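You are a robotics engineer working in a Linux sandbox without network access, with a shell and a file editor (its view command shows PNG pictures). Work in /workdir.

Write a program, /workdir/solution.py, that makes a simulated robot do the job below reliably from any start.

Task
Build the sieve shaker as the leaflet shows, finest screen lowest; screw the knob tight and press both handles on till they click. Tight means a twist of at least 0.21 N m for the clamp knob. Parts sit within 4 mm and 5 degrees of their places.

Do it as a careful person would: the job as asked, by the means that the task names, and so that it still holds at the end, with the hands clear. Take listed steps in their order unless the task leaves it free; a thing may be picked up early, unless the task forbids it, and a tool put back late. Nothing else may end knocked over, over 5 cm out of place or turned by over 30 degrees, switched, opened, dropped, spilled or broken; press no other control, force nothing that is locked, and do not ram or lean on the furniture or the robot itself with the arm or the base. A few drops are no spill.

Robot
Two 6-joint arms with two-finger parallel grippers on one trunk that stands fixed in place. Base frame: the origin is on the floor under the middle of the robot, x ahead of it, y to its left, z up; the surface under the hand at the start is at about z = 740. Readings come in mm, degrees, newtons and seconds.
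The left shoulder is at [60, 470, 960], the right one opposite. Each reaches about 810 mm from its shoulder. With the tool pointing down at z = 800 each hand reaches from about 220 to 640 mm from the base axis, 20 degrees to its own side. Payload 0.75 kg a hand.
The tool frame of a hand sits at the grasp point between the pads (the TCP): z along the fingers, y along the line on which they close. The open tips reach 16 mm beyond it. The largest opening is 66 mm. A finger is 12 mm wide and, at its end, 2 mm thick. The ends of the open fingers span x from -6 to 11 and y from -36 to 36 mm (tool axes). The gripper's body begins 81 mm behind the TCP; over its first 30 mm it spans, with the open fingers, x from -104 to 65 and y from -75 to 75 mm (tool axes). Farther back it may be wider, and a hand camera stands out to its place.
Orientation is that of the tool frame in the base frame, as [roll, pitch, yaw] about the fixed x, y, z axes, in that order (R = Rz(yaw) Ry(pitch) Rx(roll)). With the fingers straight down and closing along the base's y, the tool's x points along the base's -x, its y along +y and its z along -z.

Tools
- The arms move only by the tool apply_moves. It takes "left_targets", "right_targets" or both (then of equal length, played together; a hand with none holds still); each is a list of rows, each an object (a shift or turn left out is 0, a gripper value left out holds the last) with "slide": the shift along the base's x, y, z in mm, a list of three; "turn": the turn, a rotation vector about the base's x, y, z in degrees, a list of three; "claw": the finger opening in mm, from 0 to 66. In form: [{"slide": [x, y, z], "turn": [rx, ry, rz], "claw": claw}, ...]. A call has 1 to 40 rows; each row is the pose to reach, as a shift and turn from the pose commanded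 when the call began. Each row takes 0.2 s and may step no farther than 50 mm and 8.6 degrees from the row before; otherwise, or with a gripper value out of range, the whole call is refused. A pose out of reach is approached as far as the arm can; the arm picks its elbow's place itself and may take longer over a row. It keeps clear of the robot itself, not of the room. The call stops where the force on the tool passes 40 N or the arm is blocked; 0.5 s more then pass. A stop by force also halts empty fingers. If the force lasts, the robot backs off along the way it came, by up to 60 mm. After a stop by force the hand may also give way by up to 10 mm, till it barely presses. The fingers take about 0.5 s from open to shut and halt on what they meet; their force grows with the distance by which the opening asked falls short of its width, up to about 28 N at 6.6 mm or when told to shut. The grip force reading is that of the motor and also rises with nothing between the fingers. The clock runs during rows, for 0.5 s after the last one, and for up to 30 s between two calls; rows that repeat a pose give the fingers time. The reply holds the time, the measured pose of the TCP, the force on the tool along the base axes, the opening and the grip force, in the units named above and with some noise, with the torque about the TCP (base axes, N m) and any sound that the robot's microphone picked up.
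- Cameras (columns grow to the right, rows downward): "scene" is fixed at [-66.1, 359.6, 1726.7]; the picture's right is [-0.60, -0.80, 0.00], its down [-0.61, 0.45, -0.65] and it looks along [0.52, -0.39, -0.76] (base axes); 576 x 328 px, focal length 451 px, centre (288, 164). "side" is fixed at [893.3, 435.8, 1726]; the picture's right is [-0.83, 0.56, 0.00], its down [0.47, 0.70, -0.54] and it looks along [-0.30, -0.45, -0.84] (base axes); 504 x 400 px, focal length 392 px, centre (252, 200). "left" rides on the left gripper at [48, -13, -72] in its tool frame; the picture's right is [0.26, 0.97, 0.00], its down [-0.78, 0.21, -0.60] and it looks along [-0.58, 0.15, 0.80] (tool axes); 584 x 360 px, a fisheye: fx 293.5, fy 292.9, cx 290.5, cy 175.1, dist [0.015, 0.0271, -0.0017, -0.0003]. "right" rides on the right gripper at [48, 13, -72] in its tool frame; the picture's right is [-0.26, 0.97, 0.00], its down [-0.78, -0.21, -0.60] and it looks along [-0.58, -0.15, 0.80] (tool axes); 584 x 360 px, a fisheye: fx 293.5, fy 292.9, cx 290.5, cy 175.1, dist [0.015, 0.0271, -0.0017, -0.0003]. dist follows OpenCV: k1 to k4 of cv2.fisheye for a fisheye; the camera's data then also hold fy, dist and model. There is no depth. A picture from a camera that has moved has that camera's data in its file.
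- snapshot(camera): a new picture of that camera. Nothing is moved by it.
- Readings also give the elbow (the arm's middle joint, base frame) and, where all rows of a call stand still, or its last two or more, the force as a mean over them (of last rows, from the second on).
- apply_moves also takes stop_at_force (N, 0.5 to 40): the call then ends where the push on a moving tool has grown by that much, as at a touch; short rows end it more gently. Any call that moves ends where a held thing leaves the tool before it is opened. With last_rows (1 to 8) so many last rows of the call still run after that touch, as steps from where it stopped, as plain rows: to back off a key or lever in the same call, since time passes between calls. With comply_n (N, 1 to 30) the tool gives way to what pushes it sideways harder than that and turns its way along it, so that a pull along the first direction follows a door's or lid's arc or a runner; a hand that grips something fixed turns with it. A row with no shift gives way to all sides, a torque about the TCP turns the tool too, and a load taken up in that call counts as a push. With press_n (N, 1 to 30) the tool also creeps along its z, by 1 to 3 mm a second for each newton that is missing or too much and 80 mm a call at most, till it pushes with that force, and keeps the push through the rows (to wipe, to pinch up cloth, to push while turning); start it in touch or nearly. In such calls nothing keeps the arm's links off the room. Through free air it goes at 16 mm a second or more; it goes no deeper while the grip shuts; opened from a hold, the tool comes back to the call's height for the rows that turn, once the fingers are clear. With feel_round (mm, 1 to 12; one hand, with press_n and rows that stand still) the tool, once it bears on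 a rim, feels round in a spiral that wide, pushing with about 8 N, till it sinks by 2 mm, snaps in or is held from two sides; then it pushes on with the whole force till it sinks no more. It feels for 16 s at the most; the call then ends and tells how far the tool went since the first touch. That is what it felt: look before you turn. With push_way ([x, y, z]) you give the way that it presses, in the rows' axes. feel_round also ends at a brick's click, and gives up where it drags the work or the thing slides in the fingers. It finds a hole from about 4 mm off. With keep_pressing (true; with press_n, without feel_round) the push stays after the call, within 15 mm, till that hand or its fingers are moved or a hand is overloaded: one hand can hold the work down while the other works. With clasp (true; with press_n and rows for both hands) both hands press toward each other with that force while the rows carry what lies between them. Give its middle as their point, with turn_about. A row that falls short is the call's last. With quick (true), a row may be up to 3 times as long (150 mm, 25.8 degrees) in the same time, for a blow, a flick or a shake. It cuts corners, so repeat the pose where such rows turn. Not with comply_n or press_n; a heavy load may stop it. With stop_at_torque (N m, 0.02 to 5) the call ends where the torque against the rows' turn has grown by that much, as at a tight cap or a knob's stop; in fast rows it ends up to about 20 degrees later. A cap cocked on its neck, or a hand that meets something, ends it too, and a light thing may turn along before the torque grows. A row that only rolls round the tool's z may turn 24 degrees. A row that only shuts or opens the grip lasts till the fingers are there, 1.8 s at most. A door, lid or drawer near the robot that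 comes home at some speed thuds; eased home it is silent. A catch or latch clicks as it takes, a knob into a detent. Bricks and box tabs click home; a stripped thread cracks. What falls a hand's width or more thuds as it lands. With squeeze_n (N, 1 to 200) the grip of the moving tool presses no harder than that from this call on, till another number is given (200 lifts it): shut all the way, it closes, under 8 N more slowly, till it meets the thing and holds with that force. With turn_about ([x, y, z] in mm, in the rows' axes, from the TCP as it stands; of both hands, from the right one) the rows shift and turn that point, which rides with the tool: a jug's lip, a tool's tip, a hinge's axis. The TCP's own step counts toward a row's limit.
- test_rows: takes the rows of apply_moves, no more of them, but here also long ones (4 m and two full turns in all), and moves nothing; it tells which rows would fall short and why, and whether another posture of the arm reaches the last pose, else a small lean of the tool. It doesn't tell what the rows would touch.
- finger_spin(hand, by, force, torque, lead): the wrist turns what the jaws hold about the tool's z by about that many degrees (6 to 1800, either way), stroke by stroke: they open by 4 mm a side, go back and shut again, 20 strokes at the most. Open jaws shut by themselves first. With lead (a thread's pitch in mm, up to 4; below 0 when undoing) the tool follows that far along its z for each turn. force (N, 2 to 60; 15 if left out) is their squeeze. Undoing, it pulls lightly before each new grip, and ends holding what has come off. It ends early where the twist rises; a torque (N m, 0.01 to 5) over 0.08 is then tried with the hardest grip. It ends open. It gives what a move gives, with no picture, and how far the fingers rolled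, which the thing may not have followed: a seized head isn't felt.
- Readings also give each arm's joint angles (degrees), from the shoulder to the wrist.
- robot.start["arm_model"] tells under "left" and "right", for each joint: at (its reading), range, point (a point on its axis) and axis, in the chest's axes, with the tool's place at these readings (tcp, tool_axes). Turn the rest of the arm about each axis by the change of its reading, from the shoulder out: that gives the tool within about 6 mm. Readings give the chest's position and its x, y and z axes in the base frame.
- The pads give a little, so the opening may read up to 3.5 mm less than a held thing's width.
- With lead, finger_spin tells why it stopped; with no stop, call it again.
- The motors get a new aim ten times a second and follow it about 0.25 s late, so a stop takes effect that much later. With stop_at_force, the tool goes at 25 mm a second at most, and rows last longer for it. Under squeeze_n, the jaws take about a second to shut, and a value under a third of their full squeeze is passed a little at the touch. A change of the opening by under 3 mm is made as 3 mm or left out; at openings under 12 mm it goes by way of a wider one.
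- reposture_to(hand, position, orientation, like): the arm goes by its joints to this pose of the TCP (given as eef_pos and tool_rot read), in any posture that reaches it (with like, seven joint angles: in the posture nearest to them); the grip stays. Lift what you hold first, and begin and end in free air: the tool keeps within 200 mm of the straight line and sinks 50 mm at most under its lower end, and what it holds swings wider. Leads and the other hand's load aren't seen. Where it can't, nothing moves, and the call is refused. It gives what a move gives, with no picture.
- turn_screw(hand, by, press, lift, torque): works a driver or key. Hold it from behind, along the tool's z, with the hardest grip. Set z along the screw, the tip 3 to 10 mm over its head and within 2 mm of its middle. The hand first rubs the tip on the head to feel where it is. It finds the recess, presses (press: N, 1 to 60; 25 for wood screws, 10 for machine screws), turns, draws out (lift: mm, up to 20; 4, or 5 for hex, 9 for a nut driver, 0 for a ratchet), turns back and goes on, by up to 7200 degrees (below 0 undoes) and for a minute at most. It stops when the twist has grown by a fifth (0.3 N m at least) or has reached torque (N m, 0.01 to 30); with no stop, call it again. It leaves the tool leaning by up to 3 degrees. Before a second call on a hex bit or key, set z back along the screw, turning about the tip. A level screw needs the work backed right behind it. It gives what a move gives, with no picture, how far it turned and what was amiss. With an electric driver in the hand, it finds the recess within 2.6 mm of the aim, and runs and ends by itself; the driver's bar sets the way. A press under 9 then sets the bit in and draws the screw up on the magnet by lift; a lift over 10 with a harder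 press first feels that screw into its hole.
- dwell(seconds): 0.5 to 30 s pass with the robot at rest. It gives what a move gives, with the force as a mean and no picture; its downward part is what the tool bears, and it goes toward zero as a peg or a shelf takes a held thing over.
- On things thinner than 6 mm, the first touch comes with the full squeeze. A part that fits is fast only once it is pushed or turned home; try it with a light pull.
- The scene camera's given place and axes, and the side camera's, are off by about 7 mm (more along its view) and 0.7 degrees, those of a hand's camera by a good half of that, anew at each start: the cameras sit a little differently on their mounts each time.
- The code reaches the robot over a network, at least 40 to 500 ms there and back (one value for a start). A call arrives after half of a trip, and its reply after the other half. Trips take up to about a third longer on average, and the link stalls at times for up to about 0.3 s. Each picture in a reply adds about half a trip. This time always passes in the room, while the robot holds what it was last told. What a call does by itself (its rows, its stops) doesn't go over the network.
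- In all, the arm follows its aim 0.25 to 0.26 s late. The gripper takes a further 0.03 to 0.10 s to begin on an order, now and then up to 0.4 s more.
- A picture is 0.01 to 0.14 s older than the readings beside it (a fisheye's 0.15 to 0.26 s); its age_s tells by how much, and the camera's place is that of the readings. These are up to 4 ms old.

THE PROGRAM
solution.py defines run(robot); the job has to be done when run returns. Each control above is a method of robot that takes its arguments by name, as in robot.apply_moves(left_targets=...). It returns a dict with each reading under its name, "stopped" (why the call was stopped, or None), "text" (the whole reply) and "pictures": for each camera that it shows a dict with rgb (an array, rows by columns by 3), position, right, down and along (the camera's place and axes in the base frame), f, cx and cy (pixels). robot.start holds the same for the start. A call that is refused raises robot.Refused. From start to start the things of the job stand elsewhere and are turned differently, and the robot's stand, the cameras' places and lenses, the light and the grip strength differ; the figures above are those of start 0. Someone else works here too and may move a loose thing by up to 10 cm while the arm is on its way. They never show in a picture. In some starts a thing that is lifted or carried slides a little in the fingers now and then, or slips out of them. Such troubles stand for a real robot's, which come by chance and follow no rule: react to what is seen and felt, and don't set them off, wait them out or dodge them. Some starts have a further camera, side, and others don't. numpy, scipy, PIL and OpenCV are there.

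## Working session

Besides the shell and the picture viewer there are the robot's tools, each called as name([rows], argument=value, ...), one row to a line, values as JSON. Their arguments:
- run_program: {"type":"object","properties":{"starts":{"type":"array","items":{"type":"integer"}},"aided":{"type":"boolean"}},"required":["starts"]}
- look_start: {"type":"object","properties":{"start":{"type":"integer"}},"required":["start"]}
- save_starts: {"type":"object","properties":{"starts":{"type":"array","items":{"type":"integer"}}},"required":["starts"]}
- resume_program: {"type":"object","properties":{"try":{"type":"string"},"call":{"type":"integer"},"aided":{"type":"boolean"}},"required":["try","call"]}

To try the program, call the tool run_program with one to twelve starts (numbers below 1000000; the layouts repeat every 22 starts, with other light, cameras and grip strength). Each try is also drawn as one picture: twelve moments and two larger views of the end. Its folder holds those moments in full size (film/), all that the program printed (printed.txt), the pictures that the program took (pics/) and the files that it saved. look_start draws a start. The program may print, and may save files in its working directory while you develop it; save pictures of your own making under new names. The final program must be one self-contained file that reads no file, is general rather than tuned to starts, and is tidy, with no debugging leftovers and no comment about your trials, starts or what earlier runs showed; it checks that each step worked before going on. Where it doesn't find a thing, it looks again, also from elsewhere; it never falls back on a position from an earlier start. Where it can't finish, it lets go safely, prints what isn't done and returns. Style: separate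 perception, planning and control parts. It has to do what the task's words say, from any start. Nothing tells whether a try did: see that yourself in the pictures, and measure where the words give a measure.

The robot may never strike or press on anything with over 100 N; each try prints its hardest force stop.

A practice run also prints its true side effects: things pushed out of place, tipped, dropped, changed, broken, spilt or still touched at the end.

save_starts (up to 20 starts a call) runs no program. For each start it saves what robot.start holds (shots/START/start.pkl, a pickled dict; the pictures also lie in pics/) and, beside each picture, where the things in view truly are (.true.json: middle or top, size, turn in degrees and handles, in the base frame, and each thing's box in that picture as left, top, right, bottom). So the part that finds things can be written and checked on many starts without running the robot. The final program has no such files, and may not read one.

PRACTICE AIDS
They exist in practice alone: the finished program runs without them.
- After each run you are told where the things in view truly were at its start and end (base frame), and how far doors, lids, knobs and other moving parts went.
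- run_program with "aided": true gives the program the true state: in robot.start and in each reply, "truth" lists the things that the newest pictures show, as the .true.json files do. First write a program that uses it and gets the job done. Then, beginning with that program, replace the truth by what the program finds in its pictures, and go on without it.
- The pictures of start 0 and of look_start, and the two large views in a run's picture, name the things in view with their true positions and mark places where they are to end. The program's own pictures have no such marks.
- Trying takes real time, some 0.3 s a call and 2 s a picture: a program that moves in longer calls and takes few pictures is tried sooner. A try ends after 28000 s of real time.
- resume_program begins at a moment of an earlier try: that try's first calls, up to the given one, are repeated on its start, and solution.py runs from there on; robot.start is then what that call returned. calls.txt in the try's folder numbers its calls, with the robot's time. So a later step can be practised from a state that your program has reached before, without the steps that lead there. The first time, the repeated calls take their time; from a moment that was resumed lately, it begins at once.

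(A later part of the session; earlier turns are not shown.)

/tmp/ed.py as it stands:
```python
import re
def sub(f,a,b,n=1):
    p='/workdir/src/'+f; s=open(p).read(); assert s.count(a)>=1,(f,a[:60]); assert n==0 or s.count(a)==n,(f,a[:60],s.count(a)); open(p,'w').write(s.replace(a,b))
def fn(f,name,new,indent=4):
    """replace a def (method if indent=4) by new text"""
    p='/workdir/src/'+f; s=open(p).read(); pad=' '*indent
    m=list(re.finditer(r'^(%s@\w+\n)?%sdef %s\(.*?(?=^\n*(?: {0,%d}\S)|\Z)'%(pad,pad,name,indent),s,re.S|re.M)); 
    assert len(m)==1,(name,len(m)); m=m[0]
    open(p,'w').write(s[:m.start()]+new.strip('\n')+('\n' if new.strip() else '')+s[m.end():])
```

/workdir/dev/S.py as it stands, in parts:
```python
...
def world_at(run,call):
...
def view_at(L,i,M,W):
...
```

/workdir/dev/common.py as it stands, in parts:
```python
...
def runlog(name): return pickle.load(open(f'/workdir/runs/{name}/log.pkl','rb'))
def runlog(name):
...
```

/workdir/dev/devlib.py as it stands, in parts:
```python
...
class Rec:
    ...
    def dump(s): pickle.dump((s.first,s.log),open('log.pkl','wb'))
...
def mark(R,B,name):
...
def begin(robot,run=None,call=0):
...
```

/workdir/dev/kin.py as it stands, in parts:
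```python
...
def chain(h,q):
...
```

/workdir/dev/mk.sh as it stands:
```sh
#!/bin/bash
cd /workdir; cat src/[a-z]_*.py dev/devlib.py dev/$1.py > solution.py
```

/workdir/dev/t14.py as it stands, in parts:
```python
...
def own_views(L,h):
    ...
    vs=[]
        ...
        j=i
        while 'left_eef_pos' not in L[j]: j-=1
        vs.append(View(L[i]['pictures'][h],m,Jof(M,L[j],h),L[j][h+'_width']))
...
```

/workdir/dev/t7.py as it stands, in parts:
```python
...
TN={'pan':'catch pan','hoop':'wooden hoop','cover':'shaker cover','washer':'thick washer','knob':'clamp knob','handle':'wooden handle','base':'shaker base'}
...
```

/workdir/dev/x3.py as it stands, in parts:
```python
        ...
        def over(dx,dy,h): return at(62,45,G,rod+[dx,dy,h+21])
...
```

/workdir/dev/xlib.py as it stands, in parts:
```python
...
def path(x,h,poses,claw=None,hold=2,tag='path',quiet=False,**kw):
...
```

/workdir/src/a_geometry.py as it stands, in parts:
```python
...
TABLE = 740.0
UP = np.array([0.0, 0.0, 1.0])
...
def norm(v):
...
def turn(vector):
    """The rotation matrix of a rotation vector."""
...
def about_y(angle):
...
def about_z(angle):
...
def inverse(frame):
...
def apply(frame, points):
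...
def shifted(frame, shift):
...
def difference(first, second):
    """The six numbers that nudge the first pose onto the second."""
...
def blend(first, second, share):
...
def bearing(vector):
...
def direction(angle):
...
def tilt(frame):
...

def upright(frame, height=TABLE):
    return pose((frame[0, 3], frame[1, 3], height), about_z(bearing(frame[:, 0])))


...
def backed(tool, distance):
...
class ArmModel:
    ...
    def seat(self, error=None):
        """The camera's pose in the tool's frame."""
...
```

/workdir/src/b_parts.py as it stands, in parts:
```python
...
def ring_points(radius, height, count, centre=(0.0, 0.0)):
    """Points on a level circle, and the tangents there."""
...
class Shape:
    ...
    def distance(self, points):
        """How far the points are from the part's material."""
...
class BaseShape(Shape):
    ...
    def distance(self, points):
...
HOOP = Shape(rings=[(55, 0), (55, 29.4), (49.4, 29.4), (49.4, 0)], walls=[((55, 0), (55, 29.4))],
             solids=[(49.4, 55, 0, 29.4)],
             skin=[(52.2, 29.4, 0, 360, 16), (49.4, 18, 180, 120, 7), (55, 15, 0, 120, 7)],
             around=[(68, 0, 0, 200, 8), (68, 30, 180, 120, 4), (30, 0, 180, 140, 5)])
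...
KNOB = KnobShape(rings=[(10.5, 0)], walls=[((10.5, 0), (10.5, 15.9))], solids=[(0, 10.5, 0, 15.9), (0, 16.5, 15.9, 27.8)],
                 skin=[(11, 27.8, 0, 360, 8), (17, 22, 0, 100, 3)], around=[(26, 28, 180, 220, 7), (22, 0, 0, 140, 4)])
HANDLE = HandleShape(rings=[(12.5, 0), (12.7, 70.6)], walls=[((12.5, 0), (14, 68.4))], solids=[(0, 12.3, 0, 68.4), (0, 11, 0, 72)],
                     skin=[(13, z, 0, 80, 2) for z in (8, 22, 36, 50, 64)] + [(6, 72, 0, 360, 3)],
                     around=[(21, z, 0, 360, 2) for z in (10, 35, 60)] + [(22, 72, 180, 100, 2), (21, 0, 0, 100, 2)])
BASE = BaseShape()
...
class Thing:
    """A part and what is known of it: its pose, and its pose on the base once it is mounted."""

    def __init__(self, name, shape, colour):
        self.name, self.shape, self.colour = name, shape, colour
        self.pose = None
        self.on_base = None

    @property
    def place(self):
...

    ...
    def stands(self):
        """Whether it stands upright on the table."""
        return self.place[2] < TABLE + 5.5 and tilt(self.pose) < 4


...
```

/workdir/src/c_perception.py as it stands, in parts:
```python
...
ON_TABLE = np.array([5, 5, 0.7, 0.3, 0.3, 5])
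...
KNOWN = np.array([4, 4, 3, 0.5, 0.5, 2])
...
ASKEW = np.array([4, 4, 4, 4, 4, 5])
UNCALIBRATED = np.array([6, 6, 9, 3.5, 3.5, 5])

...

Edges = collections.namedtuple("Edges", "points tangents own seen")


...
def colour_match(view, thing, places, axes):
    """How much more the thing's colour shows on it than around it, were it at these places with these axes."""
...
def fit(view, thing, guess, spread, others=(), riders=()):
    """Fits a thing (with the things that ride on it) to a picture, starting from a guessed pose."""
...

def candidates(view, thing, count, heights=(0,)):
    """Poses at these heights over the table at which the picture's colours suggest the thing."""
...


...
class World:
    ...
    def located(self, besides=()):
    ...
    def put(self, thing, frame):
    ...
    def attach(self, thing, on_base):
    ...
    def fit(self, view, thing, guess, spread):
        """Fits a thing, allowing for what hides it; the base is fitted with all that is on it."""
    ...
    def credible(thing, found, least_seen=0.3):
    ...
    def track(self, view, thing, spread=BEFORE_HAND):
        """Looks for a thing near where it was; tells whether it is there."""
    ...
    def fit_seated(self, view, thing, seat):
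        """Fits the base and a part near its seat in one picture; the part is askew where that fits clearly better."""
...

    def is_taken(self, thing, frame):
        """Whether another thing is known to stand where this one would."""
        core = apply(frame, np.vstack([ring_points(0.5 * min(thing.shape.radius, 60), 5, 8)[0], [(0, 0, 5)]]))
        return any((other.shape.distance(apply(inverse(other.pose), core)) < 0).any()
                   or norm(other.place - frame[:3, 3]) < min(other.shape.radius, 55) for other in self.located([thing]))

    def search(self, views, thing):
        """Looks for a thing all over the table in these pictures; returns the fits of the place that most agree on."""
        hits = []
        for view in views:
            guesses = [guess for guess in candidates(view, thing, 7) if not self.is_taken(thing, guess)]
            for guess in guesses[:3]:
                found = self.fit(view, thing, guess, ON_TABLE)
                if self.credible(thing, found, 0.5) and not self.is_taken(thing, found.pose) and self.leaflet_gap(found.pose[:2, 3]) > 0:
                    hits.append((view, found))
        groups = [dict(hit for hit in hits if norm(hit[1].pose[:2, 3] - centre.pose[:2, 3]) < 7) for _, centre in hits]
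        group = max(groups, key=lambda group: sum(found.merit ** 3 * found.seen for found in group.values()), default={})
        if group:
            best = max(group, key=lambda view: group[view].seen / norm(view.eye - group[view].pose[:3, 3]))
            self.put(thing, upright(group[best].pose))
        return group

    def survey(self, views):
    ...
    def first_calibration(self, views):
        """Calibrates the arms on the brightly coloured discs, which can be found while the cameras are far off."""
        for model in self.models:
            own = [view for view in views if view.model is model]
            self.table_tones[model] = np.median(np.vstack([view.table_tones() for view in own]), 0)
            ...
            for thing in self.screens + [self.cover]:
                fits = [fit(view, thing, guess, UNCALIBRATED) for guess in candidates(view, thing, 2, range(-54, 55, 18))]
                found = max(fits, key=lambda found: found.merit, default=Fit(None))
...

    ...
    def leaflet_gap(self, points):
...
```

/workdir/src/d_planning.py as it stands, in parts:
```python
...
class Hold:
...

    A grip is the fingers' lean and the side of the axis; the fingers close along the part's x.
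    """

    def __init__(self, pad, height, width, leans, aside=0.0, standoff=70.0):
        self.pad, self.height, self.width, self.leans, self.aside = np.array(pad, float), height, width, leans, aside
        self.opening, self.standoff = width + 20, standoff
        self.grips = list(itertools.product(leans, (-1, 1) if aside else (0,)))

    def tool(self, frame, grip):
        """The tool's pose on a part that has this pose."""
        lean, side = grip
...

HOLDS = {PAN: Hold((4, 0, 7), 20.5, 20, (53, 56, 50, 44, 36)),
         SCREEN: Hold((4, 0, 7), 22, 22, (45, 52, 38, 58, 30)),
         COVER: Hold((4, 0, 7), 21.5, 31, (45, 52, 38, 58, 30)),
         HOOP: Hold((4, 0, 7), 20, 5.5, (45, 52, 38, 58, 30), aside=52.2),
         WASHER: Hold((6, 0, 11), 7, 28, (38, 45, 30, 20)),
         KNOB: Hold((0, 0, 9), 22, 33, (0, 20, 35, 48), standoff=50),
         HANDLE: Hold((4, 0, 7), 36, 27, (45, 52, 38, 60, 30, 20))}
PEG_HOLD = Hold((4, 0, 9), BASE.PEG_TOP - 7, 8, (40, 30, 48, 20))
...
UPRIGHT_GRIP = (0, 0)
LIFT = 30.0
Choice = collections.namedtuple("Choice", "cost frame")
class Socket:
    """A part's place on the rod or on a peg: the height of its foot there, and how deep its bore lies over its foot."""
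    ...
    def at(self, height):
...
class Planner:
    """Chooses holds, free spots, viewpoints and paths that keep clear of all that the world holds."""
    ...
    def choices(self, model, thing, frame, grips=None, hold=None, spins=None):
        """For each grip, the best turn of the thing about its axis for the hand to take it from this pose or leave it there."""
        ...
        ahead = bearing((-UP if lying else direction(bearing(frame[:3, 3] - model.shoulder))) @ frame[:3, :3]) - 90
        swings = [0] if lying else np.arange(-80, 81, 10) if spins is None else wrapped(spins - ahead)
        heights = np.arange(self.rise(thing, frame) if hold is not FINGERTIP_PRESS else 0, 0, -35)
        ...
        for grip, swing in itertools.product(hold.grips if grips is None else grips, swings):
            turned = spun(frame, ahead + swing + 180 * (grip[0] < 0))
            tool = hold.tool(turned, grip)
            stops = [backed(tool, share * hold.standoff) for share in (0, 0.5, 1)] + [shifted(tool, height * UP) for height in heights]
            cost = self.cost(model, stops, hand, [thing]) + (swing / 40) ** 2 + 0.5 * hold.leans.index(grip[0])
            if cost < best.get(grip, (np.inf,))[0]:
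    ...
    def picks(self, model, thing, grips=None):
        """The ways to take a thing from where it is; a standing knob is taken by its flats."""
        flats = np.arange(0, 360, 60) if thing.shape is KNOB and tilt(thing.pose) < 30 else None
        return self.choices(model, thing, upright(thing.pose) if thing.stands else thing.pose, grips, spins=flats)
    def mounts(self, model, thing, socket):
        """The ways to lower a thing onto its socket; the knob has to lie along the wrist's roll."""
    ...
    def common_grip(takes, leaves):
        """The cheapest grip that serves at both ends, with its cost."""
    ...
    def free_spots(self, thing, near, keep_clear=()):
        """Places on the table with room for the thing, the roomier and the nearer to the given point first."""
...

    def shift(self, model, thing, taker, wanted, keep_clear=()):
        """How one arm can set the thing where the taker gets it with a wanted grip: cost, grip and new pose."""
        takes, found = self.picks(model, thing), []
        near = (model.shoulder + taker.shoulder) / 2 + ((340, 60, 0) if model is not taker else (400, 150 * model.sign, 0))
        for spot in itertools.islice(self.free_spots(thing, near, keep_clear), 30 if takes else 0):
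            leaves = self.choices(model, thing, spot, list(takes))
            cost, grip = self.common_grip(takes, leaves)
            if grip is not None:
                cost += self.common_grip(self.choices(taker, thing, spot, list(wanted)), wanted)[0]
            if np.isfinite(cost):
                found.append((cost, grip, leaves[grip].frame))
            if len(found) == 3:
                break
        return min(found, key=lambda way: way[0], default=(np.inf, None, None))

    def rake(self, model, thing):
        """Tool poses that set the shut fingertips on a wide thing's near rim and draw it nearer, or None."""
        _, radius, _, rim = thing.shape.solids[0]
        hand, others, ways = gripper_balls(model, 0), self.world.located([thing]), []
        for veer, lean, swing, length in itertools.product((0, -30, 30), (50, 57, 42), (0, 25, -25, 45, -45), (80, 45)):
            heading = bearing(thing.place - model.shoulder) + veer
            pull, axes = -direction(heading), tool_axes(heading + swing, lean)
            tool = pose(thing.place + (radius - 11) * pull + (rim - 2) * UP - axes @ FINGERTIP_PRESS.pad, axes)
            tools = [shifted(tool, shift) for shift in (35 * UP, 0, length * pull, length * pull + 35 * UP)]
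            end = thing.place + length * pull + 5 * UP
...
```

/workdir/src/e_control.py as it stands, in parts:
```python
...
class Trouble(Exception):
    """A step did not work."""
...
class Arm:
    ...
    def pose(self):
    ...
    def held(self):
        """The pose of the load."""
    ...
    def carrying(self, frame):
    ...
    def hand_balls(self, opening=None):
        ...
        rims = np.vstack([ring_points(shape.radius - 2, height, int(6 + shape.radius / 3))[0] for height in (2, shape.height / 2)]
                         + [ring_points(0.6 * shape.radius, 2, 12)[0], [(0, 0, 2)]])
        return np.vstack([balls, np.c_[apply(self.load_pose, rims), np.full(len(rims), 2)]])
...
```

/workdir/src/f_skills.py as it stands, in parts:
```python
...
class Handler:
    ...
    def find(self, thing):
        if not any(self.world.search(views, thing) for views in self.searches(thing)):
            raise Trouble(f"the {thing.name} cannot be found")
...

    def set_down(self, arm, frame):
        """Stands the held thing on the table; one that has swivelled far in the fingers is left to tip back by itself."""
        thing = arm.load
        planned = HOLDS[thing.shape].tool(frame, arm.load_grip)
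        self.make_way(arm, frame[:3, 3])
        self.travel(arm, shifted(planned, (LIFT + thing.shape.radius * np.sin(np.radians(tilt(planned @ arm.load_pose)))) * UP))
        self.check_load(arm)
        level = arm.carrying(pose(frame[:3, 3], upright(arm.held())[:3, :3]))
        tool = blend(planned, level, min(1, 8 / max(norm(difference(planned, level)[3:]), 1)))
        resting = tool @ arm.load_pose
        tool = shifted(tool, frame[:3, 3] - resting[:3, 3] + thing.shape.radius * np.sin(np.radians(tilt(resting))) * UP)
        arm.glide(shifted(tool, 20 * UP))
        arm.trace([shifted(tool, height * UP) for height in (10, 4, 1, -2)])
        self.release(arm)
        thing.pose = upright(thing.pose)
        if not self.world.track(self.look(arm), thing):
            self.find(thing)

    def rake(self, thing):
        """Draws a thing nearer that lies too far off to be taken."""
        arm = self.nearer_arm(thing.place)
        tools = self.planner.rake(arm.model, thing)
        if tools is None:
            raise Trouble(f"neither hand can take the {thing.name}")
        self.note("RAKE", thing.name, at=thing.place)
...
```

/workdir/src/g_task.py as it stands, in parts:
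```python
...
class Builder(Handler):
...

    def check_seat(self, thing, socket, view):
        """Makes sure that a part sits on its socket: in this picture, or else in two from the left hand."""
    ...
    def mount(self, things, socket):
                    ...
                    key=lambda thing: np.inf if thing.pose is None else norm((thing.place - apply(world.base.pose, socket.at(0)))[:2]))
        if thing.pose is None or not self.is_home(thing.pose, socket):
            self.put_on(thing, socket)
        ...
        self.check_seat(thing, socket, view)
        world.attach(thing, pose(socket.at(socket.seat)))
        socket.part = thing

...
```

```bash
cd /workdir; python - <<'EOF'
import sys; sys.path.insert(0,'/tmp')
from ed import *
c='c_perception.py'
sub(c,"UNCALIBRATED =","PROPPED = np.array([6, 6, 7, 9, 9, 5])\nON_ITS_SIDE = np.array([1, 5, 5, 12, 1.5, 1])\nUNCALIBRATED =")
fn(c,'candidates','''
def on_its_side(shape, pitch):
    """The poses, at headings this far apart, of a part that lies with its middle over the origin."""
    return [pose(shape.radius * UP, about_z(heading) @ about_y(90)) @ pose(-shape.height / 2 * UP) for heading in range(0, 360, pitch)]


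def postures(shape):
    """The ways in which a part may lie, upright first: poses over the origin, and how far it may be off them."""
    if shape is BASE:
        return [([pose(axes=about_z(heading)) for heading in range(-180, 0, 10)], ON_TABLE)]
    ways = [([pose()], ON_TABLE), ([pose(height * UP) for height in (8, 20, 32)], PROPPED),
            (on_its_side(shape, 20), ON_ITS_SIDE), ([pose(shape.height * UP, about_y(180))], ON_TABLE)]
    return ways[:4 if shape is KNOB else 3 if shape.radius < 30 else 2]


def candidates(view, thing, count, rests):
    """Poses at which the picture's colours suggest the thing: these resting poses, moved about the table."""
    pitch = 4 if thing.shape.radius < 30 else 12 if thing.shape is BASE else 7
    spots = np.mgrid[290:880:pitch, -720:560:pitch, TABLE:TABLE + 1].reshape(3, -1).T
    merits = np.zeros((len(rests), len(spots)))
    for row, rest in zip(merits, rests):
        places = spots + rest[:3, 3]
        pixels = view.pixels(places + thing.shape.skin[:, 2].mean() * rest[:3, 2])
        shown = (np.linalg.norm(places - view.eye, axis=1) < 680) & ((pixels > 0) & (pixels < view.size)).all(1)
        row[shown] = colour_match(view, thing, places[shown], rest[:3, :3])
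    found, merit = [], merits.max(0)
    while len(found) < count and merit.max() > 0.12:
        best = merit.argmax()
        found.append(shifted(rests[merits[:, best].argmax()], spots[best]))
        merit[np.linalg.norm(spots - spots[best], axis=1) < max(thing.shape.radius, 30)] = 0
    return found
''',0)
sub(c,"candidates(view, thing, 2, range(-54, 55, 18))","candidates(view, thing, 2, levels)")
sub(c,"""        for model in self.models:
            own = [view""","""        levels = [pose(height * UP) for height in range(-54, 55, 18)]
        for model in self.models:
            own = [view""")
fn(c,'is_taken','''
    def is_taken(self, thing, frame):
        """Whether another thing is known to be where this one would."""
        core = apply(frame, ring_points(np.clip(0.5 * thing.shape.radius, 7, 30), 5, 8)[0])
        for other in self.located([thing]):
            apart = other.place - frame[:3, 3]
            if norm(apart[:2]) < min(other.shape.radius, 55) and abs(apart[2]) < (15 if other.shape is thing.shape else 6):
                return True
            if other.shape.distance(apply(inverse(other.pose), core)).min() < 0:
                return True
        return False

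    def guesses(self, view, thing, anyhow):
        """Poses at which to try a thing, with their spreads: upright on the table, or anyhow, also on its seat."""
        for rests, spread in postures(thing.shape)[:None if anyhow else 1]:
            for guess in [guess for guess in candidates(view, thing, 7, rests) if not self.is_taken(thing, guess)][:3]:
                yield guess, spread
                if spread is ON_ITS_SIDE:
                    yield guess @ pose(thing.shape.height * UP, about_y(180) @ about_z(180)), spread
        if anyhow and thing.seat is not None:
            yield self.base.pose @ pose(thing.seat), KNOWN
''')
fn(c,'search','''
    def search(self, views, thing, anyhow=False):
        """Looks for a thing all over the table in these pictures; returns the fits of the pose that most agree on."""
        hits = []
        for view in views:
            for guess, spread in self.guesses(view, thing, anyhow):
                found = self.fit(view, thing, guess, spread)
                if self.credible(thing, found, 0.5) and not self.is_taken(thing, found.pose) and self.leaflet_gap(found.pose[:2, 3]) > 0:
                    hits.append(Hit(found.merit ** 3 * found.seen * (0.75 if spread is PROPPED else 1), view, found, spread))
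        groups = [{hit.view: hit for hit in sorted(hits, key=lambda hit: hit.weight) if hit.spread is centre.spread
                   and norm((hit.fit.pose - centre.fit.pose)[:3, 3]) < 7 + 4 * (hit.spread is PROPPED)} for centre in hits]
        group = max((group.values() for group in groups if len(group) > anyhow), key=lambda group: sum(hit.weight for hit in group), default=[])
        if group:
            best = max(group, key=lambda hit: hit.fit.seen / norm(hit.view.eye - hit.fit.pose[:3, 3])).fit.pose
            self.put(thing, upright(best) if is_standing(best) else best)
        return {hit.view: hit.fit for hit in group}
''')
sub(c,'Edges = collections.namedtuple("Edges", "points tangents own seen")','Edges = collections.namedtuple("Edges", "points tangents own seen")\nHit = collections.namedtuple("Hit", "weight view fit spread")')
b='b_parts.py'
sub(b,'''    """A part and what is known of it: its pose, and its pose on the base once it is mounted."""''','''    """A part and what is known of it: its pose, the point of the base that it is meant for, and its pose there once mounted."""''')
sub(b,"        self.pose = None\n        self.on_base = None\n","        self.pose = self.seat = self.on_base = None\n")
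sub(b,'''        """Whether it stands upright on the table."""
        return self.place[2] < TABLE + 5.5 and tilt(self.pose) < 4''','''        return is_standing(self.pose)''')
sub('a_geometry.py','''def upright(''','''def is_standing(frame):
    """Whether a part with this pose stands upright on the table."""
    return frame[2, 3] < TABLE + 5.5 and tilt(frame) < 4


def upright(''')
d='d_planning.py'
sub(d,'''    A grip is the fingers' lean and the side of the axis; the fingers close along the part's x.
    """

    def __init__(self, pad, height, width, leans, aside=0.0, standoff=70.0):
        self.pad, self.height, self.width, self.leans, self.aside = np.array(pad, float), height, width, leans, aside
        self.opening, self.standoff = width + 20, standoff
        self.grips = list(itertools.product(leans, (-1, 1) if aside else (0,)))
''','''    A grip is the fingers' lean and the side of the axis; the fingers close along the part's x.
    The spare leans serve to pick up and turn a part that has fallen over.
    """

    def __init__(self, pad, height, width, leans, spare=(), aside=0.0, standoff=70.0):
        self.pad, self.height, self.width, self.leans, self.aside = np.array(pad, float), height, width, leans + spare, aside
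        self.opening, self.standoff = width + 20, standoff
        self.grips = list(itertools.product(leans, (-1, 1) if aside else (0,)))
        self.spare_grips = [(lean, 0) for lean in spare]
''')
sub(d,"(38, 45, 30, 20)),","(38, 45, 30, 20), spare=(52, -40, 90, -90)),")
sub(d,"(0, 20, 35, 48), standoff=50)","(0, 20, 35, 48), spare=(55, -35, 90, -90, -125), standoff=50)")
sub(d,"(45, 52, 38, 60, 30, 20))}","(45, 52, 38, 60, 30, 20), spare=(-35, 90, -90))}")
sub(d,"ahead + swing + 180 * (grip[0] < 0))","ahead + swing + 180 * (grip[0] < 0 if lying else abs(grip[0]) > 90))")
sub(d,"flats = np.arange(0, 360, 60) if thing.shape is KNOB and tilt(thing.pose) < 30 else None","flats = np.arange(0, 360, 60) if thing.shape is KNOB else None")
sub(d,"a standing knob is taken by its flats","the knob is taken by its flats unless it lies on one")
fn(d,'shift','''
    def shift(self, model, thing, taker, wanted, keep_clear=()):
        """How one arm can set the thing where the taker gets it with a wanted grip: cost, grip and new pose.

        A fallen thing that cannot be stood up at once is laid so that it can be stood up next.
        """
        hold, found = HOLDS[thing.shape], []
        fallen = tilt(thing.pose) > 60
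        takes = self.picks(model, thing, hold.grips + hold.spare_grips * fallen)
        near = (model.shoulder + taker.shoulder) / 2 + ((340, 60, 0) if model is not taker else (400, 150 * model.sign, 0))
        spots = list(itertools.islice(self.free_spots(thing, near, keep_clear), 30 if takes else 0))
        next_grips = {grip: Choice(0, None) for grip in hold.grips}
        for frame in spots + [spot @ rest for spot in spots[:15] for rest in on_its_side(thing.shape, 45) * fallen]:
            leaves = self.choices(model, thing, frame, list(takes))
            cost, grip = self.common_grip(takes, leaves)
            if grip is not None:
                then = wanted if is_standing(frame) else next_grips
                cost += self.common_grip(self.choices(taker, thing, frame, list(then)), then)[0] + 20 * (then is next_grips)
            if np.isfinite(cost):
                found.append((cost, grip, leaves[grip].frame))
            if len(found) == 3 + 3 * fallen:
                break
        return min(found, key=lambda way: way[0], default=(np.inf, None, None))
''')
sub('e_control.py',"[(0, 0, 2)]])","[(0, 0, 2), (0, 0, shape.height - 2)]])")
f='f_skills.py'
fn(f,'set_down','''
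    def set_down(self, arm, frame):
        """Puts the held thing on the table; one that has swivelled far in the fingers is left to tip back by itself."""
        def squared(found):
            return frame @ upright(inverse(frame) @ found, 0)

        def clearance(tool):
            return thing.shape.radius * np.sin(np.radians(tilt(inverse(frame) @ tool @ arm.load_pose)))

        thing = arm.load
        planned = HOLDS[thing.shape].tool(frame, arm.load_grip)
        self.make_way(arm, frame[:3, 3])
        self.travel(arm, shifted(planned, (LIFT + clearance(planned)) * UP))
        self.check_load(arm)
        level = arm.carrying(pose(frame[:3, 3], squared(arm.held())[:3, :3]))
        tool = blend(planned, level, min(1, 8 / max(norm(difference(planned, level)[3:]), 1)))
        tool = shifted(tool, (frame - tool @ arm.load_pose)[:3, 3] + clearance(tool) * UP)
        arm.glide(shifted(tool, 20 * UP))
        arm.trace([shifted(tool, height * UP) for height in (10, 4, 1, -2)])
        self.release(arm)
        thing.pose = squared(thing.pose)
        if not self.world.track(self.look(arm), thing):
            self.find(thing)
''')
sub(f,"self.world.search(views, thing) for views","self.world.search(views, thing, anyhow=True) for views")
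g='g_task.py'
fn(g,'check_seat','''
    def seat_views(self, thing):
        """More pictures of a part on the base: from the left hand if it is watching the rod, then from the right."""
        if thing.shape is not HANDLE:
            yield self.watching_view()
        for skip, dip in enumerate((42, 34, 50)):
            self.make_way(self.right, thing.place)
            yield self.view_of(self.right, thing.place, 280, dip, skip)

    def check_seat(self, thing, socket, view):
        """Makes sure, in this picture or in further ones, that a part sits on its socket."""
        for view in itertools.chain([view], self.seat_views(thing)):
            found = self.world.fit_seated(view, thing, thing.seat)
            self.note("check", thing.name, off=found.edges and apply(inverse(self.world.base.pose), found.pose[:3, 3]) - socket.at(socket.seat), tilt=found.edges and tilt(found.pose), e=(found.edges, found.seen))
            if found.edges > (0.4 if thing.shape is HANDLE else 0.48) and self.is_home(found.pose, socket):
                return
            if found.edges > 0.6 and found.seen > 0.6 and not self.is_home(found.pose, socket, 2):
                thing.pose = found.pose
                raise Trouble(f"the {thing.name} sits askew")
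        self.sight_base()
        self.find(thing)
        raise Trouble(f"the {thing.name} is not to be seen on its place")
''')
fn(g,'is_home','''
    def is_home(self, frame, socket, leeway=1):
        off = apply(inverse(self.world.base.pose), frame[:3, 3]) - socket.at(socket.seat)
        return max(norm(off[:2]) / 4, abs(off[2]) / 2.6, tilt(frame) / 2.5) < leeway
''')
sub(g,"        if thing.pose is None or not self.is_home(thing.pose, socket):","        thing.seat = socket.at(socket.seat)\n        if thing.pose is None or not self.is_home(thing.pose, socket):")
sub(g,"world.attach(thing, pose(socket.at(socket.seat)))\n        socket.part = thing","world.attach(thing, pose(thing.seat))\n        socket.part = thing")
EOF
grep -h "check handle\|last " runs/02[12]*/notes.txt | awk '{print $2,$3,$(NF-1),$NF}' | sed 's/e=(//; s/)//' | sort | awk '{k=$1" "$2; a[k]=a[k]" "$3} END{for(k in a) print k":"a[k]}'
cat > dev/t23.py <<'EOF'
from S import *
import re
for run in sys.argv[1:]:
    L=runlog(run); N=open(f'../runs/{run}/notes.txt').read(); m=re.search(r'(\d+) == state a look',N)
    if not m: continue
    i=int(m[1]); out=[]
    for j in [i]+[int(x) for x in re.findall(r'(\d+) check handle',N)][:1]:
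      for peg in BASE.pegs:
        M,W=world_at(run,i); v=view_at(L,j,M,W); h=W.handles[0]; h.pose=W.base.pose@pose((*peg,20)); f=W.fit_seated(v,h,np.array([*peg,20.])); out.append('%.2f/%.2f/%.1f'%(f.edges,f.colour,f.seen))
    print(run,*out)
EOF
cd dev; python t23.py $(cd ../runs; ls -d 02[12]*)
```

```text
== state: look look look look look look look look look look
last knob: 0.57 0.59 0.59 0.60 0.60 0.63 0.63 0.63 0.63 0.66
check handle: 0.00 0.00 0.44 0.49 0.56 0.56 0.56 0.57 0.57 0.58 0.59 0.60 0.60 0.60 0.60 0.61 0.61 0.62 0.62 0.62 0.64 0.65 0.68
last handle: 0.50 0.61 0.66 0.68 0.68 0.68 0.69 0.69 0.71 0.71 0.71 0.72 0.73 0.73 0.74 0.74 0.75 0.76 0.77 0.83Traceback (most recent call last):
  File "/workdir/dev/t23.py", line 4, in <module>
    L=runlog(run); N=open(f'../runs/{run}/notes.txt').read(); m=re.search(r'(\d+) == state a look',N)
  File "/workdir/dev/common.py", line 25, in runlog
    L=pickle.load(open(f'/workdir/runs/{name}/log.pkl','rb'))
                  ~~~~^^^^^^^^^^^^^^^^^^^^^^^^^^^^^^^^^^^^^^
FileNotFoundError: [Errno 2] No such file or directory: '/workdir/runs/021_start0/log.pkl'
```

```bash
cd /workdir/dev; python t23.py 021_start1 021_start3 021_start5 021_start7 021_start10 022_start{0,2,4,6,8,9}; cd ..; dev/mk.sh y1; cd dev; timeout 500 python dry.py "[1,2,3]" 0.15 2>&1 | tail -5; python t11.py 022_start9 022_start11 2>&1 | tail -8 | cut -c1-250
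```

```text
021_start1 0.02/0.22/0.6 0.26/-0.02/0.9 0.49/-0.05/1.0 0.00/0.00/0.0
021_start3 0.34/0.16/0.9 0.00/0.00/0.0 0.60/-0.02/1.0 0.00/0.00/0.0
021_start5 0.21/-0.02/0.4 0.26/0.07/1.0 0.58/0.19/1.0 0.00/0.00/0.0
021_start7 0.22/-0.01/0.6 0.21/-0.02/0.9 0.65/0.33/1.0 0.00/0.00/0.0
021_start10 0.14/0.11/0.5 0.32/0.01/0.8 0.59/-0.06/0.9 0.00/0.00/0.0
022_start0 0.05/0.10/0.5 0.26/0.05/1.0 0.61/0.13/1.0 0.00/0.00/0.0
022_start2 0.13/-0.11/0.6 0.05/0.07/0.8 0.61/-0.04/1.0 0.00/0.00/0.0
022_start4 0.04/0.08/0.6 0.26/-0.07/0.9 0.60/0.27/1.0 0.00/0.00/0.0
022_start6 0.00/0.00/0.0 0.30/0.12/1.0 0.55/-0.04/1.0 0.00/0.00/0.0
022_start8 0.08/-0.05/1.0 0.21/0.08/0.8 0.60/0.03/1.0 0.00/0.00/0.0
022_start9 0.33/0.07/0.5 0.26/0.04/1.0 0.43/0.03/1.0 0.00/0.00/0.0
1 OK cpu27 t648 gap 15.5 pressing handle 2 home right high 1030 washer reach 519 [fine screen [ 662. -515.]] [base [ 610. -147.]] [hoop [678. 353.]] L tow
2 OK cpu25 t654 gap 15.9 pressing handle 1 home right high 1030 pan reach 517 [medium screen [474. 285.]] L tow
3 OK cpu33 t689 gap 10.1 hoop 2 left high 1087 fine screen reach 519 [coarse screen [ 390. -267.]] [hoop [708. 212.]] L tow
022_start9 12 33s fi 5.1 me 3.8 co 5.6 co 4.1 ba 6.2 yaw-0.4 ho 3.8 ho 6.4 ho 4.2 pa 4.5 wa 5.3 kn 5.5 ha 5.4 ha 4.7 | base [(0.58, 0.9), (0.61, 0.89), (0.58, 0.84), (0.58, 0.77), (0.69, 1.06), (0.59, 0.81)]
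022_start11 12 31s fi 0.4 me 2.0 co 1.8 co 0.5 ba 1.1 yaw0.1 ho 1.7 ho 0.5 ho 1.8 pa 1.7 wa 1.2 kn 0.8 ha 0.9 ha 0.8 | base [(0.59, 0.93), (0.65, 0.93), (0.57, 0.82), (0.65, 0.76), (0.56, 0.9), (0.59, 0.89), (0.65, 0.94), (0.68, 1.04), (0.69, 0.9)]
peak MB 556
```

```bash
cd /workdir; python - <<'EOF'
import sys; sys.path.insert(0,'/tmp')
from ed import *
sub('c_perception.py',"""                if self.credible(thing, found, 0.5) and not self.is_taken(thing, found.pose) and self.leaflet_gap(found.pose[:2, 3]) > 0:
""","""                likely = self.credible(thing, found, 0.5) or spread is KNOWN and found.edges > 0.45
                if likely and not self.is_taken(thing, found.pose) and self.leaflet_gap(found.pose[:2, 3]) > 0:
""")
EOF
cat > dev/t24.py <<'EOF'
from S import *
run,call,name,n=sys.argv[1],int(sys.argv[2]),sys.argv[3],int(sys.argv[4]); M,W=world_at(run,call); P=Planner(W); m=M['right']; rng=np.random.default_rng(1)
th={'handle':W.handles[0],'knob':W.knob,'inv':W.knob,'washer':W.washer}[name]
so={'handle':Socket(20,0,BASE.pegs[0],39),'washer':Socket(175)}.get(name,Socket(185))
wanted=P.mounts(m,th,so); print(list(wanted)); res=[]
for k in range(n):
    while True:
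        p=np.array([rng.uniform(370,600),rng.uniform(-450,100),TABLE])
        if min(o.shape.distance(apply(inverse(o.pose),p+5*UP)) for o in W.located([th]))>45: break
    h=rng.integers(36); th.pose=pose(p)@(pose(th.shape.height*UP,about_y(180)) if name=='inv' else on_its_side(th.shape,10)[h]); out=[]; t=time.process_time(); r='LOOP'
    for _ in range(5):
        g=P.common_grip(P.picks(m,th,list(wanted)),wanted)[1]
        if g: r='OK%d'%g[0]; break
        c,g,f,a=min([(*P.shift(M[a],th,m,wanted),a) for a in M],key=lambda w:w[0])
        if g is None: r='NONE'; break
        th.pose=upright(f) if is_standing(f) else f; out.append('%s%d:%s'%(a[0],g[0],'up' if is_standing(f) else 'side'))
    print('%.0f %.0f h%d'%(*p[:2],h*10),*out,r,'%.0fs'%(time.process_time()-t))
EOF
cd dev; grep "== state" ../runs/022_start2/notes.txt | tr '\n' ';'; echo; a=$(grep "== state a look" ../runs/022_start2/notes.txt | cut -d' ' -f1);  python t24.py 022_start2 $a handle 16 > /tmp/o1 & python t24.py 022_start2 $a knob 12 > /tmp/o2; python t24.py 022_start2 $a inv 5 >> /tmp/o2; wait; paste /tmp/o1 /tmp/o2
```

```text
28 == state finding the parts t=46;49 == state pan t=123;69 == state fine screen t=170;103 == state hoop 1 t=242;138 == state medium screen t=321;155 == state hoop 2 t=359;176 == state coarse screen t=402;210 == state hoop 3 t=474;231 == state cover t=516;248 == state washer t=553;386 == state knob t=766;388 == state a look at the pegs t=770;403 == state handle 1 t=804;411 == state pressing handle 1 home t=820;426 == state handle 2 t=857;433 == state pressing handle 2 home t=872;435 == state last look t=875;
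[(45, 0), (52, 0), (38, 0), (60, 0), (30, 0), (20, 0)]	[(0, 0)]
488 73 h10 l-90:side OK45 1s	488 73 h10 l-125:side r48:up OK0 2s
467 5 h50 NONE 0s	467 5 h50 NONE 0s
464 -148 h30 r90:side OK52 1s	464 -148 h30 r90:side r48:up OK0 2s
543 -154 h0 r90:side OK52 1s	543 -154 h0 r90:side r48:up OK0 2s
446 -16 h40 NONE 0s	446 -16 h40 NONE 0s
463 -338 h100 OK45 0s	463 -338 h100 r48:up OK0 1s
430 -37 h20 r90:side OK52 1s	430 -37 h20 r90:side r48:up OK0 2s
482 89 h100 l45:up OK45 1s	482 89 h100 l48:up OK0 3s
591 -51 h100 NONE 0s	591 -51 h100 NONE 0s
434 -362 h190 NONE 0s	434 -362 h190 NONE 0s
593 -166 h100 NONE 0s	593 -166 h100 NONE 0s
513 -23 h40 NONE 0s	513 -23 h40 NONE 0s
511 55 h150 l60:up OK45 1s	[(0, 0)]
384 -97 h10 r90:side OK52 1s	488 73 h10 NONE 0s
566 -124 h280 NONE 0s	467 5 h50 NONE 0s
563 -170 h90 r90:side OK52 1s	464 -148 h30 NONE 0s
	543 -154 h0 NONE 0s
	446 -16 h40 NONE 0s
```

```bash
cd /workdir; python - <<'EOF'
import sys; sys.path.insert(0,'/tmp')
from ed import *
sub('c_perception.py',"""    ways = [([pose()], ON_TABLE), ([pose(height * UP) for height in (8, 20, 32)], PROPPED),
            (on_its_side(shape, 20), ON_ITS_SIDE), ([pose(shape.height * UP, about_y(180))], ON_TABLE)]
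    return ways[:4 if shape is KNOB else 3 if shape.radius < 30 else 2]""","""    ways = [([pose()], ON_TABLE), ([pose(height * UP) for height in (8, 20, 32)], PROPPED)]
    return ways + [(on_its_side(shape, 20), ON_ITS_SIDE)] * (shape.radius < 30)""")
d='d_planning.py'
sub(d,", spare=(52, -40, 90, -90)),","),")
sub(d," spare=(55, -35, 90, -90, -125),","")
sub(d,", spare=(-35, 90, -90))}",")}")
sub(d,'''    The spare leans serve to pick up and turn a part that has fallen over.
    """

    def __init__(self, pad, height, width, leans, spare=(), aside=0.0, standoff=70.0):
        self.pad, self.height, self.width, self.leans, self.aside = np.array(pad, float), height, width, leans + spare, aside
        self.opening, self.standoff = width + 20, standoff
        self.grips = list(itertools.product(leans, (-1, 1) if aside else (0,)))
        self.spare_grips = [(lean, 0) for lean in spare]
''','''    """

    SPARE_GRIPS = [(lean, 0) for lean in (55, -42, 90, -90, -65, 115, 135)]  # for a part that lies on its side

    def __init__(self, pad, height, width, leans, aside=0.0, standoff=70.0):
        self.pad, self.height, self.width, self.aside = np.array(pad, float), height, width, aside
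        self.opening, self.standoff = width + 20, standoff
        self.grips = list(itertools.product(leans, (-1, 1) if aside else (0,)))
        self.rank = collections.defaultdict(lambda: len(leans), zip(leans, itertools.count()))
''')
sub(d,"hold.leans.index(grip[0])","hold.rank[grip[0]]")
sub(d,"180 * (grip[0] < 0 if lying else abs(grip[0]) > 90))","180 * (lying and grip[0] < 0))")
sub(d,"hold.spare_grips","hold.SPARE_GRIPS")
sub(d,"swings = [0] if lying else","swings = (0, -9, 9) if lying else")
EOF
cd dev; python t24.py 022_start2 388 handle 20 > /tmp/o1 & python t24.py 022_start2 388 knob 10 > /tmp/o2; python t24.py 022_start2 388 washer 9 >> /tmp/o2; wait; paste /tmp/o1 /tmp/o2
```

```text
[(45, 0), (52, 0), (38, 0), (60, 0), (30, 0), (20, 0)]	[(0, 0)]
488 73 h10 l-90:side OK45 1s	488 73 h10 l90:side l48:up OK0 6s
467 5 h50 r115:side OK45 1s	467 5 h50 l55:up OK0 2s
464 -148 h30 r90:side OK52 1s	464 -148 h30 r90:side r48:up OK0 2s
543 -154 h0 r90:side OK52 2s	543 -154 h0 r90:side r55:up OK0 3s
446 -16 h40 r115:side OK45 1s	446 -16 h40 l-90:side l48:up OK0 6s
463 -338 h100 OK45 0s	463 -338 h100 r-42:up OK0 1s
430 -37 h20 r90:side OK52 2s	430 -37 h20 r90:side r55:up OK0 3s
482 89 h100 l45:up OK45 2s	482 89 h100 l48:up OK0 3s
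591 -51 h100 NONE 0s	591 -51 h100 NONE 0s
434 -362 h190 NONE 0s	434 -362 h190 r48:up OK0 1s
593 -166 h100 r115:side OK45 1s	[(38, 0), (45, 0), (30, 0), (20, 0)]
513 -23 h40 r115:side OK45 1s	488 73 h10 l-90:side OK45 2s
511 55 h150 l60:up OK45 1s	467 5 h50 r115:side OK45 2s
384 -97 h10 r90:side OK52 2s	464 -148 h30 r90:side OK45 1s
566 -124 h280 r-65:side OK45 1s	543 -154 h0 r135:side OK45 2s
563 -170 h90 r90:side OK52 1s	446 -16 h40 l90:side OK45 2s
488 -36 h10 r135:side OK45 2s	463 -338 h100 OK45 0s
559 -74 h50 r115:side OK45 1s	430 -37 h20 r90:side OK45 2s
389 20 h240 l90:side OK45 2s	482 89 h100 l45:up OK38 1s
433 -446 h310 OK60 0s	591 -51 h100 NONE 0s
```

```bash
cd /workdir; cat > dev/y4.py <<'EOF'
def truth_near(R,th):
    n=TN.get(th.name,th.name); c=apply(th.pose,(0,0,th.shape.height/2)); T=[t for r in R.log[-8:] for t in r.get('truth',[]) if t['name']==n]
    t=min(T[::-1],key=lambda t:norm(np.array(t['centre'])-c),default=None)
    return t and 'est %s tilt %.0f head %.0f | true %s tilt %s yaw %s'%(c.round(0),tilt(th.pose),bearing(th.pose[:,2]),t['centre'],t['tilt'],t['yaw'])
def drop(R,B,th,rng,over=None):
    arm=B.right; P=B.planner; hold=HOLDS[th.shape]; want={g:Choice(0,None) for g in hold.grips}
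    g=B.fetch(th,want); here=arm.held()
    for k in range(300):
        if over is None:
            spot=list(itertools.islice(P.free_spots(th,np.array([rng.uniform(430,520),rng.uniform(-300,-50),0])),1))[0]
            a=rng.uniform(0,360); fr=shifted(spot,(16+th.shape.radius*.6)*UP)@pose(axes=turn(direction(a)*rng.uniform(35,50))@upright(here)[:3,:3])
        else:
            o=over[rng.integers(len(over))]; d=rng.uniform(.75,.95)*(th.shape.radius+(62 if o.shape is BASE else o.shape.radius))
            fr=pose(o.place+d*direction(rng.uniform(0,360))+(12+(20 if o.shape is BASE else o.shape.height))*UP,upright(here)[:3,:3])
            if fr[0,3]<380 or any(x.shape.distance(apply(inverse(x.pose),fr[:3,3]*(1,1,0)+745*UP))<th.shape.radius for x in B.world.located([o])) or o.shape.distance(apply(inverse(o.pose),fr[:3,3]*(1,1,0)+745*UP))<12: continue
        tool=arm.carrying(fr)
        if P.cost(arm.model,[tool,backed(tool,60)],arm.hand_balls(hold.opening))<15: break
    else: R.note('no drop place'); return B.put_aside(arm)
    B.travel(arm,tool); arm.grip(hold.opening,3); arm.glide(backed(tool,60)); arm.grip(0,3)
    R.note('#### dropped',th.name,at=fr[:3,3])
    def again():
        R.note('####',th.name,truth_near(R,th))
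        if th.shape is KNOB: want2={UPRIGHT_GRIP:Choice(0,None)}
        else: want2=want
        R.note('#### fetched',B.fetch(th,want2)); B.put_aside(arm); R.note('#### put',truth_near(R,th))
    try: B.free_hands()
    except Trouble as e: R.note('#### TROUBLE',str(e))
    B.attempt(again)
def run(robot):
    R,B=begin(robot); W=B.world; rng=np.random.default_rng(int(abs(robot.start['left_eef_pos'][0])*10))
    try:
        B.attempt(B.survey); mark(R,B,'survey')
        for th,over in ((W.handles[0],None),(W.knob,None),(W.screens[2],1),(W.handles[1],None),(W.pan,1),(W.hoops[0],1)):
            R.tag=th.name; mark(R,B,'before')
            if over:
                if th.shape is HOOP: th=min(W.hoops,key=lambda t:t.place[1])
                over=[o for o in W.located([th]) if o.shape.radius>40]
            try: drop(R,B,th,rng,over)
            except Trouble as e: R.note('#### GAVE UP',str(e))
    except Exception: R.note(traceback.format_exc()[-900:])
    R.dump()
EOF
dev/mk.sh y4
```

```text
(no output)
```

run_program(starts=[13,14,15,16], aided=true)

```text
start 13: the program ran to its end; ended at 865 s after 376 calls; force stops 0; side effects: none; picture: runs/023_start13/film.png
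truly, at the start (base frame, mm): shaker base middle [605.0, -116.0, 837.0], turned -82.0 degrees; catch pan middle [452.0, 114.0, 755.0], turned -73.0 degrees; fine screen middle [622.0, -496.0, 755.0], turned -95.0 degrees; wooden hoop middle [650.0, 326.0, 755.0], turned -60.0 degrees; medium screen middle [490.0, 264.0, 755.0], turned -94.0 degrees; wooden hoop middle [403.0, -509.0, 755.0], turned -57.0 degrees; coarse screen middle [462.0, -336.0, 755.0], turned -88.0 degrees; wooden hoop middle [675.0, 140.0, 755.0], turned -90.0 degrees; shaker cover middle [628.0, -350.0, 754.0], turned -91.0 degrees; thick washer middle [475.0, -61.0, 745.0], turned -62.0 degrees; clamp knob middle [430.0, -137.0, 754.0], turned -93.0 degrees; wooden handle middle [398.0, -29.0, 776.0], turned -104.0 degrees; wooden handle middle [448.0, -214.0, 776.0], turned -121.0 degrees
truly, at the end (base frame, mm): shaker base middle [605.0, -116.0, 837.0], turned -82.0 degrees; catch pan middle [393.0, 15.0, 755.0], turned 12.0 degrees; fine screen middle [622.0, -496.0, 755.0], turned -95.0 degrees; wooden hoop middle [650.0, 326.0, 755.0], turned -60.0 degrees; medium screen middle [490.0, 264.0, 755.0], turned -94.0 degrees; wooden hoop middle [405.0, -482.0, 755.0], turned -62.0 degrees; coarse screen middle [467.0, -331.0, 755.0], turned -42.0 degrees; wooden hoop middle [675.0, 140.0, 755.0], turned -90.0 degrees; shaker cover middle [628.0, -350.0, 754.0], turned -91.0 degrees; thick washer middle [467.0, -58.0, 745.0], turned -66.0 degrees; clamp knob middle [394.0, -164.0, 754.0], turned 72.0 degrees; wooden handle middle [491.0, -79.0, 754.0], turned 166.0 degrees; wooden handle middle [466.0, -209.0, 776.0], turned 131.0 degrees

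start 14: the program ran to its end; ended at 1096 s after 500 calls; force stops 0; side effects: none; picture: runs/023_start14/film.png
truly, at the start (base frame, mm): shaker base middle [573.0, -81.0, 837.0], turned -88.0 degrees; catch pan middle [400.0, 117.0, 755.0], turned -109.0 degrees; fine screen middle [688.0, -527.0, 755.0], turned -91.0 degrees; wooden hoop middle [640.0, 293.0, 755.0], turned -112.0 degrees; medium screen middle [399.0, 295.0, 755.0], turned -112.0 degrees; wooden hoop middle [463.0, -518.0, 755.0], turned -117.0 degrees; coarse screen middle [485.0, -337.0, 755.0], turned -102.0 degrees; wooden hoop middle [614.0, 130.0, 755.0], turned -96.0 degrees; shaker cover middle [643.0, -332.0, 754.0], turned -89.0 degrees; thick washer middle [448.0, -84.0, 745.0], turned -92.0 degrees; clamp knob middle [431.0, -136.0, 754.0], turned -90.0 degrees; wooden handle middle [419.0, -7.0, 776.0], turned -79.0 degrees; wooden handle middle [450.0, -190.0, 776.0], turned -96.0 degrees
truly, at the end (base frame, mm): shaker base middle [573.0, -81.0, 837.0], turned -88.0 degrees; catch pan middle [392.0, 12.0, 755.0], turned -75.0 degrees; fine screen middle [688.0, -527.0, 755.0], turned -91.0 degrees; wooden hoop middle [640.0, 293.0, 755.0], turned -112.0 degrees; medium screen middle [399.0, 295.0, 755.0], turned -112.0 degrees; wooden hoop middle [385.0, -481.0, 755.0], turned 162.0 degrees; coarse screen middle [471.0, -340.0, 755.0], turned -10.0 degrees; wooden hoop middle [614.0, 130.0, 755.0], turned -96.0 degrees; shaker cover middle [642.0, -332.0, 754.0], turned -89.0 degrees; thick washer middle [441.0, -81.0, 745.0], turned -89.0 degrees; clamp knob middle [395.0, -146.0, 755.0], turned -127.0 degrees; wooden handle middle [406.0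, -240.0, 776.0], turned 176.0 degrees; wooden handle middle [486.0, -113.0, 754.0], turned -12.0 degrees

start 15: the program ran to its end; ended at 1354 s after 590 calls; force stops 0; side effects: none; picture: runs/023_start15/film.png
truly, at the start (base frame, mm): shaker base middle [611.0, -109.0, 837.0], turned -108.0 degrees; catch pan middle [444.0, 105.0, 755.0], turned -93.0 degrees; fine screen middle [712.0, -512.0, 755.0], turned -89.0 degrees; wooden hoop middle [681.0, 315.0, 755.0], turned -103.0 degrees; medium screen middle [436.0, 298.0, 755.0], turned -97.0 degrees; wooden hoop middle [477.0, -528.0, 755.0], turned -73.0 degrees; coarse screen middle [419.0, -355.0, 755.0], turned -93.0 degrees; wooden hoop middle [602.0, 114.0, 755.0], turned -82.0 degrees; shaker cover middle [646.0, -348.0, 754.0], turned -88.0 degrees; thick washer middle [452.0, -55.0, 745.0], turned -77.0 degrees; clamp knob middle [477.0, -157.0, 754.0], turned -95.0 degrees; wooden handle middle [387.0, -102.0, 776.0], turned -106.0 degrees; wooden handle middle [403.0, -186.0, 776.0], turned -66.0 degrees
truly, at the end (base frame, mm): shaker base middle [611.0, -109.0, 837.0], turned -108.0 degrees; catch pan middle [421.0, -139.0, 769.0], turned -145.0 degrees; fine screen middle [713.0, -512.0, 755.0], turned -89.0 degrees; wooden hoop middle [681.0, 315.0, 755.0], turned -103.0 degrees; medium screen middle [436.0, 298.0, 755.0], turned -97.0 degrees; wooden hoop middle [525.0, -296.0, 755.0], turned -143.0 degrees; coarse screen middle [390.0, -388.0, 755.0], turned 1.0 degrees; wooden hoop middle [602.0, 114.0, 755.0], turned -82.0 degrees; shaker cover middle [646.0, -348.0, 754.0], turned -88.0 degrees; thick washer middle [451.0, -54.0, 745.0],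 turned -77.0 degrees; clamp knob middle [462.0, -223.0, 754.0], turned -28.0 degrees; wooden handle middle [312.0, -150.0, 754.0], turned -53.0 degrees; wooden handle middle [470.0, -80.0, 754.0], turned 142.0 degrees; shaker leaflet middle [839.0, -131.0, 873.0], turned -88.0 degrees

start 16: the program ran to its end; ended at 434 s after 202 calls; force stops 0; side effects: none; picture: runs/023_start16/film.png
truly, at the start (base frame, mm): shaker base middle [625.0, -98.0, 837.0], turned -90.0 degrees; catch pan middle [400.0, 140.0, 755.0], turned -117.0 degrees; fine screen middle [653.0, -512.0, 755.0], turned -81.0 degrees; wooden hoop middle [669.0, 325.0, 755.0], turned -113.0 degrees; medium screen middle [425.0, 316.0, 755.0], turned -127.0 degrees; wooden hoop middle [456.0, -496.0, 755.0], turned -77.0 degrees; coarse screen middle [437.0, -320.0, 755.0], turned -72.0 degrees; wooden hoop middle [633.0, 168.0, 755.0], turned -98.0 degrees; shaker cover middle [643.0, -334.0, 754.0], turned -104.0 degrees; thick washer middle [465.0, -103.0, 745.0], turned -70.0 degrees; clamp knob middle [525.0, -117.0, 754.0], turned -84.0 degrees; wooden handle middle [411.0, -71.0, 776.0], turned -82.0 degrees; wooden handle middle [474.0, -188.0, 776.0], turned -64.0 degrees
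truly, at the end (base frame, mm): shaker base middle [625.0, -98.0, 837.0], turned -90.0 degrees; catch pan middle [391.0, -13.0, 755.0], turned -89.0 degrees; fine screen middle [653.0, -512.0, 755.0], turned -81.0 degrees; wooden hoop middle [669.0, 325.0, 755.0], turned -113.0 degrees; medium screen middle [425.0, 316.0, 755.0], turned -127.0 degrees; wooden hoop middle [410.0, -463.0, 755.0], turned -58.0 degrees; coarse screen middle [469.0, -313.0, 755.0], turned -71.0 degrees; wooden hoop middle [633.0, 168.0, 755.0], turned -98.0 degrees; shaker cover middle [643.0, -334.0, 754.0], turned -104.0 degrees; thick washer middle [465.0, -103.0, 745.0], turned -70.0 degrees; clamp knob middle [530.0, -154.0, 757.0], turned 83.0 degrees; wooden handle middle [413.0, -209.0, 776.0], turned -147.0 degrees; wooden handle middle [509.0, -186.0, 754.0], turned -85.0 degrees
```

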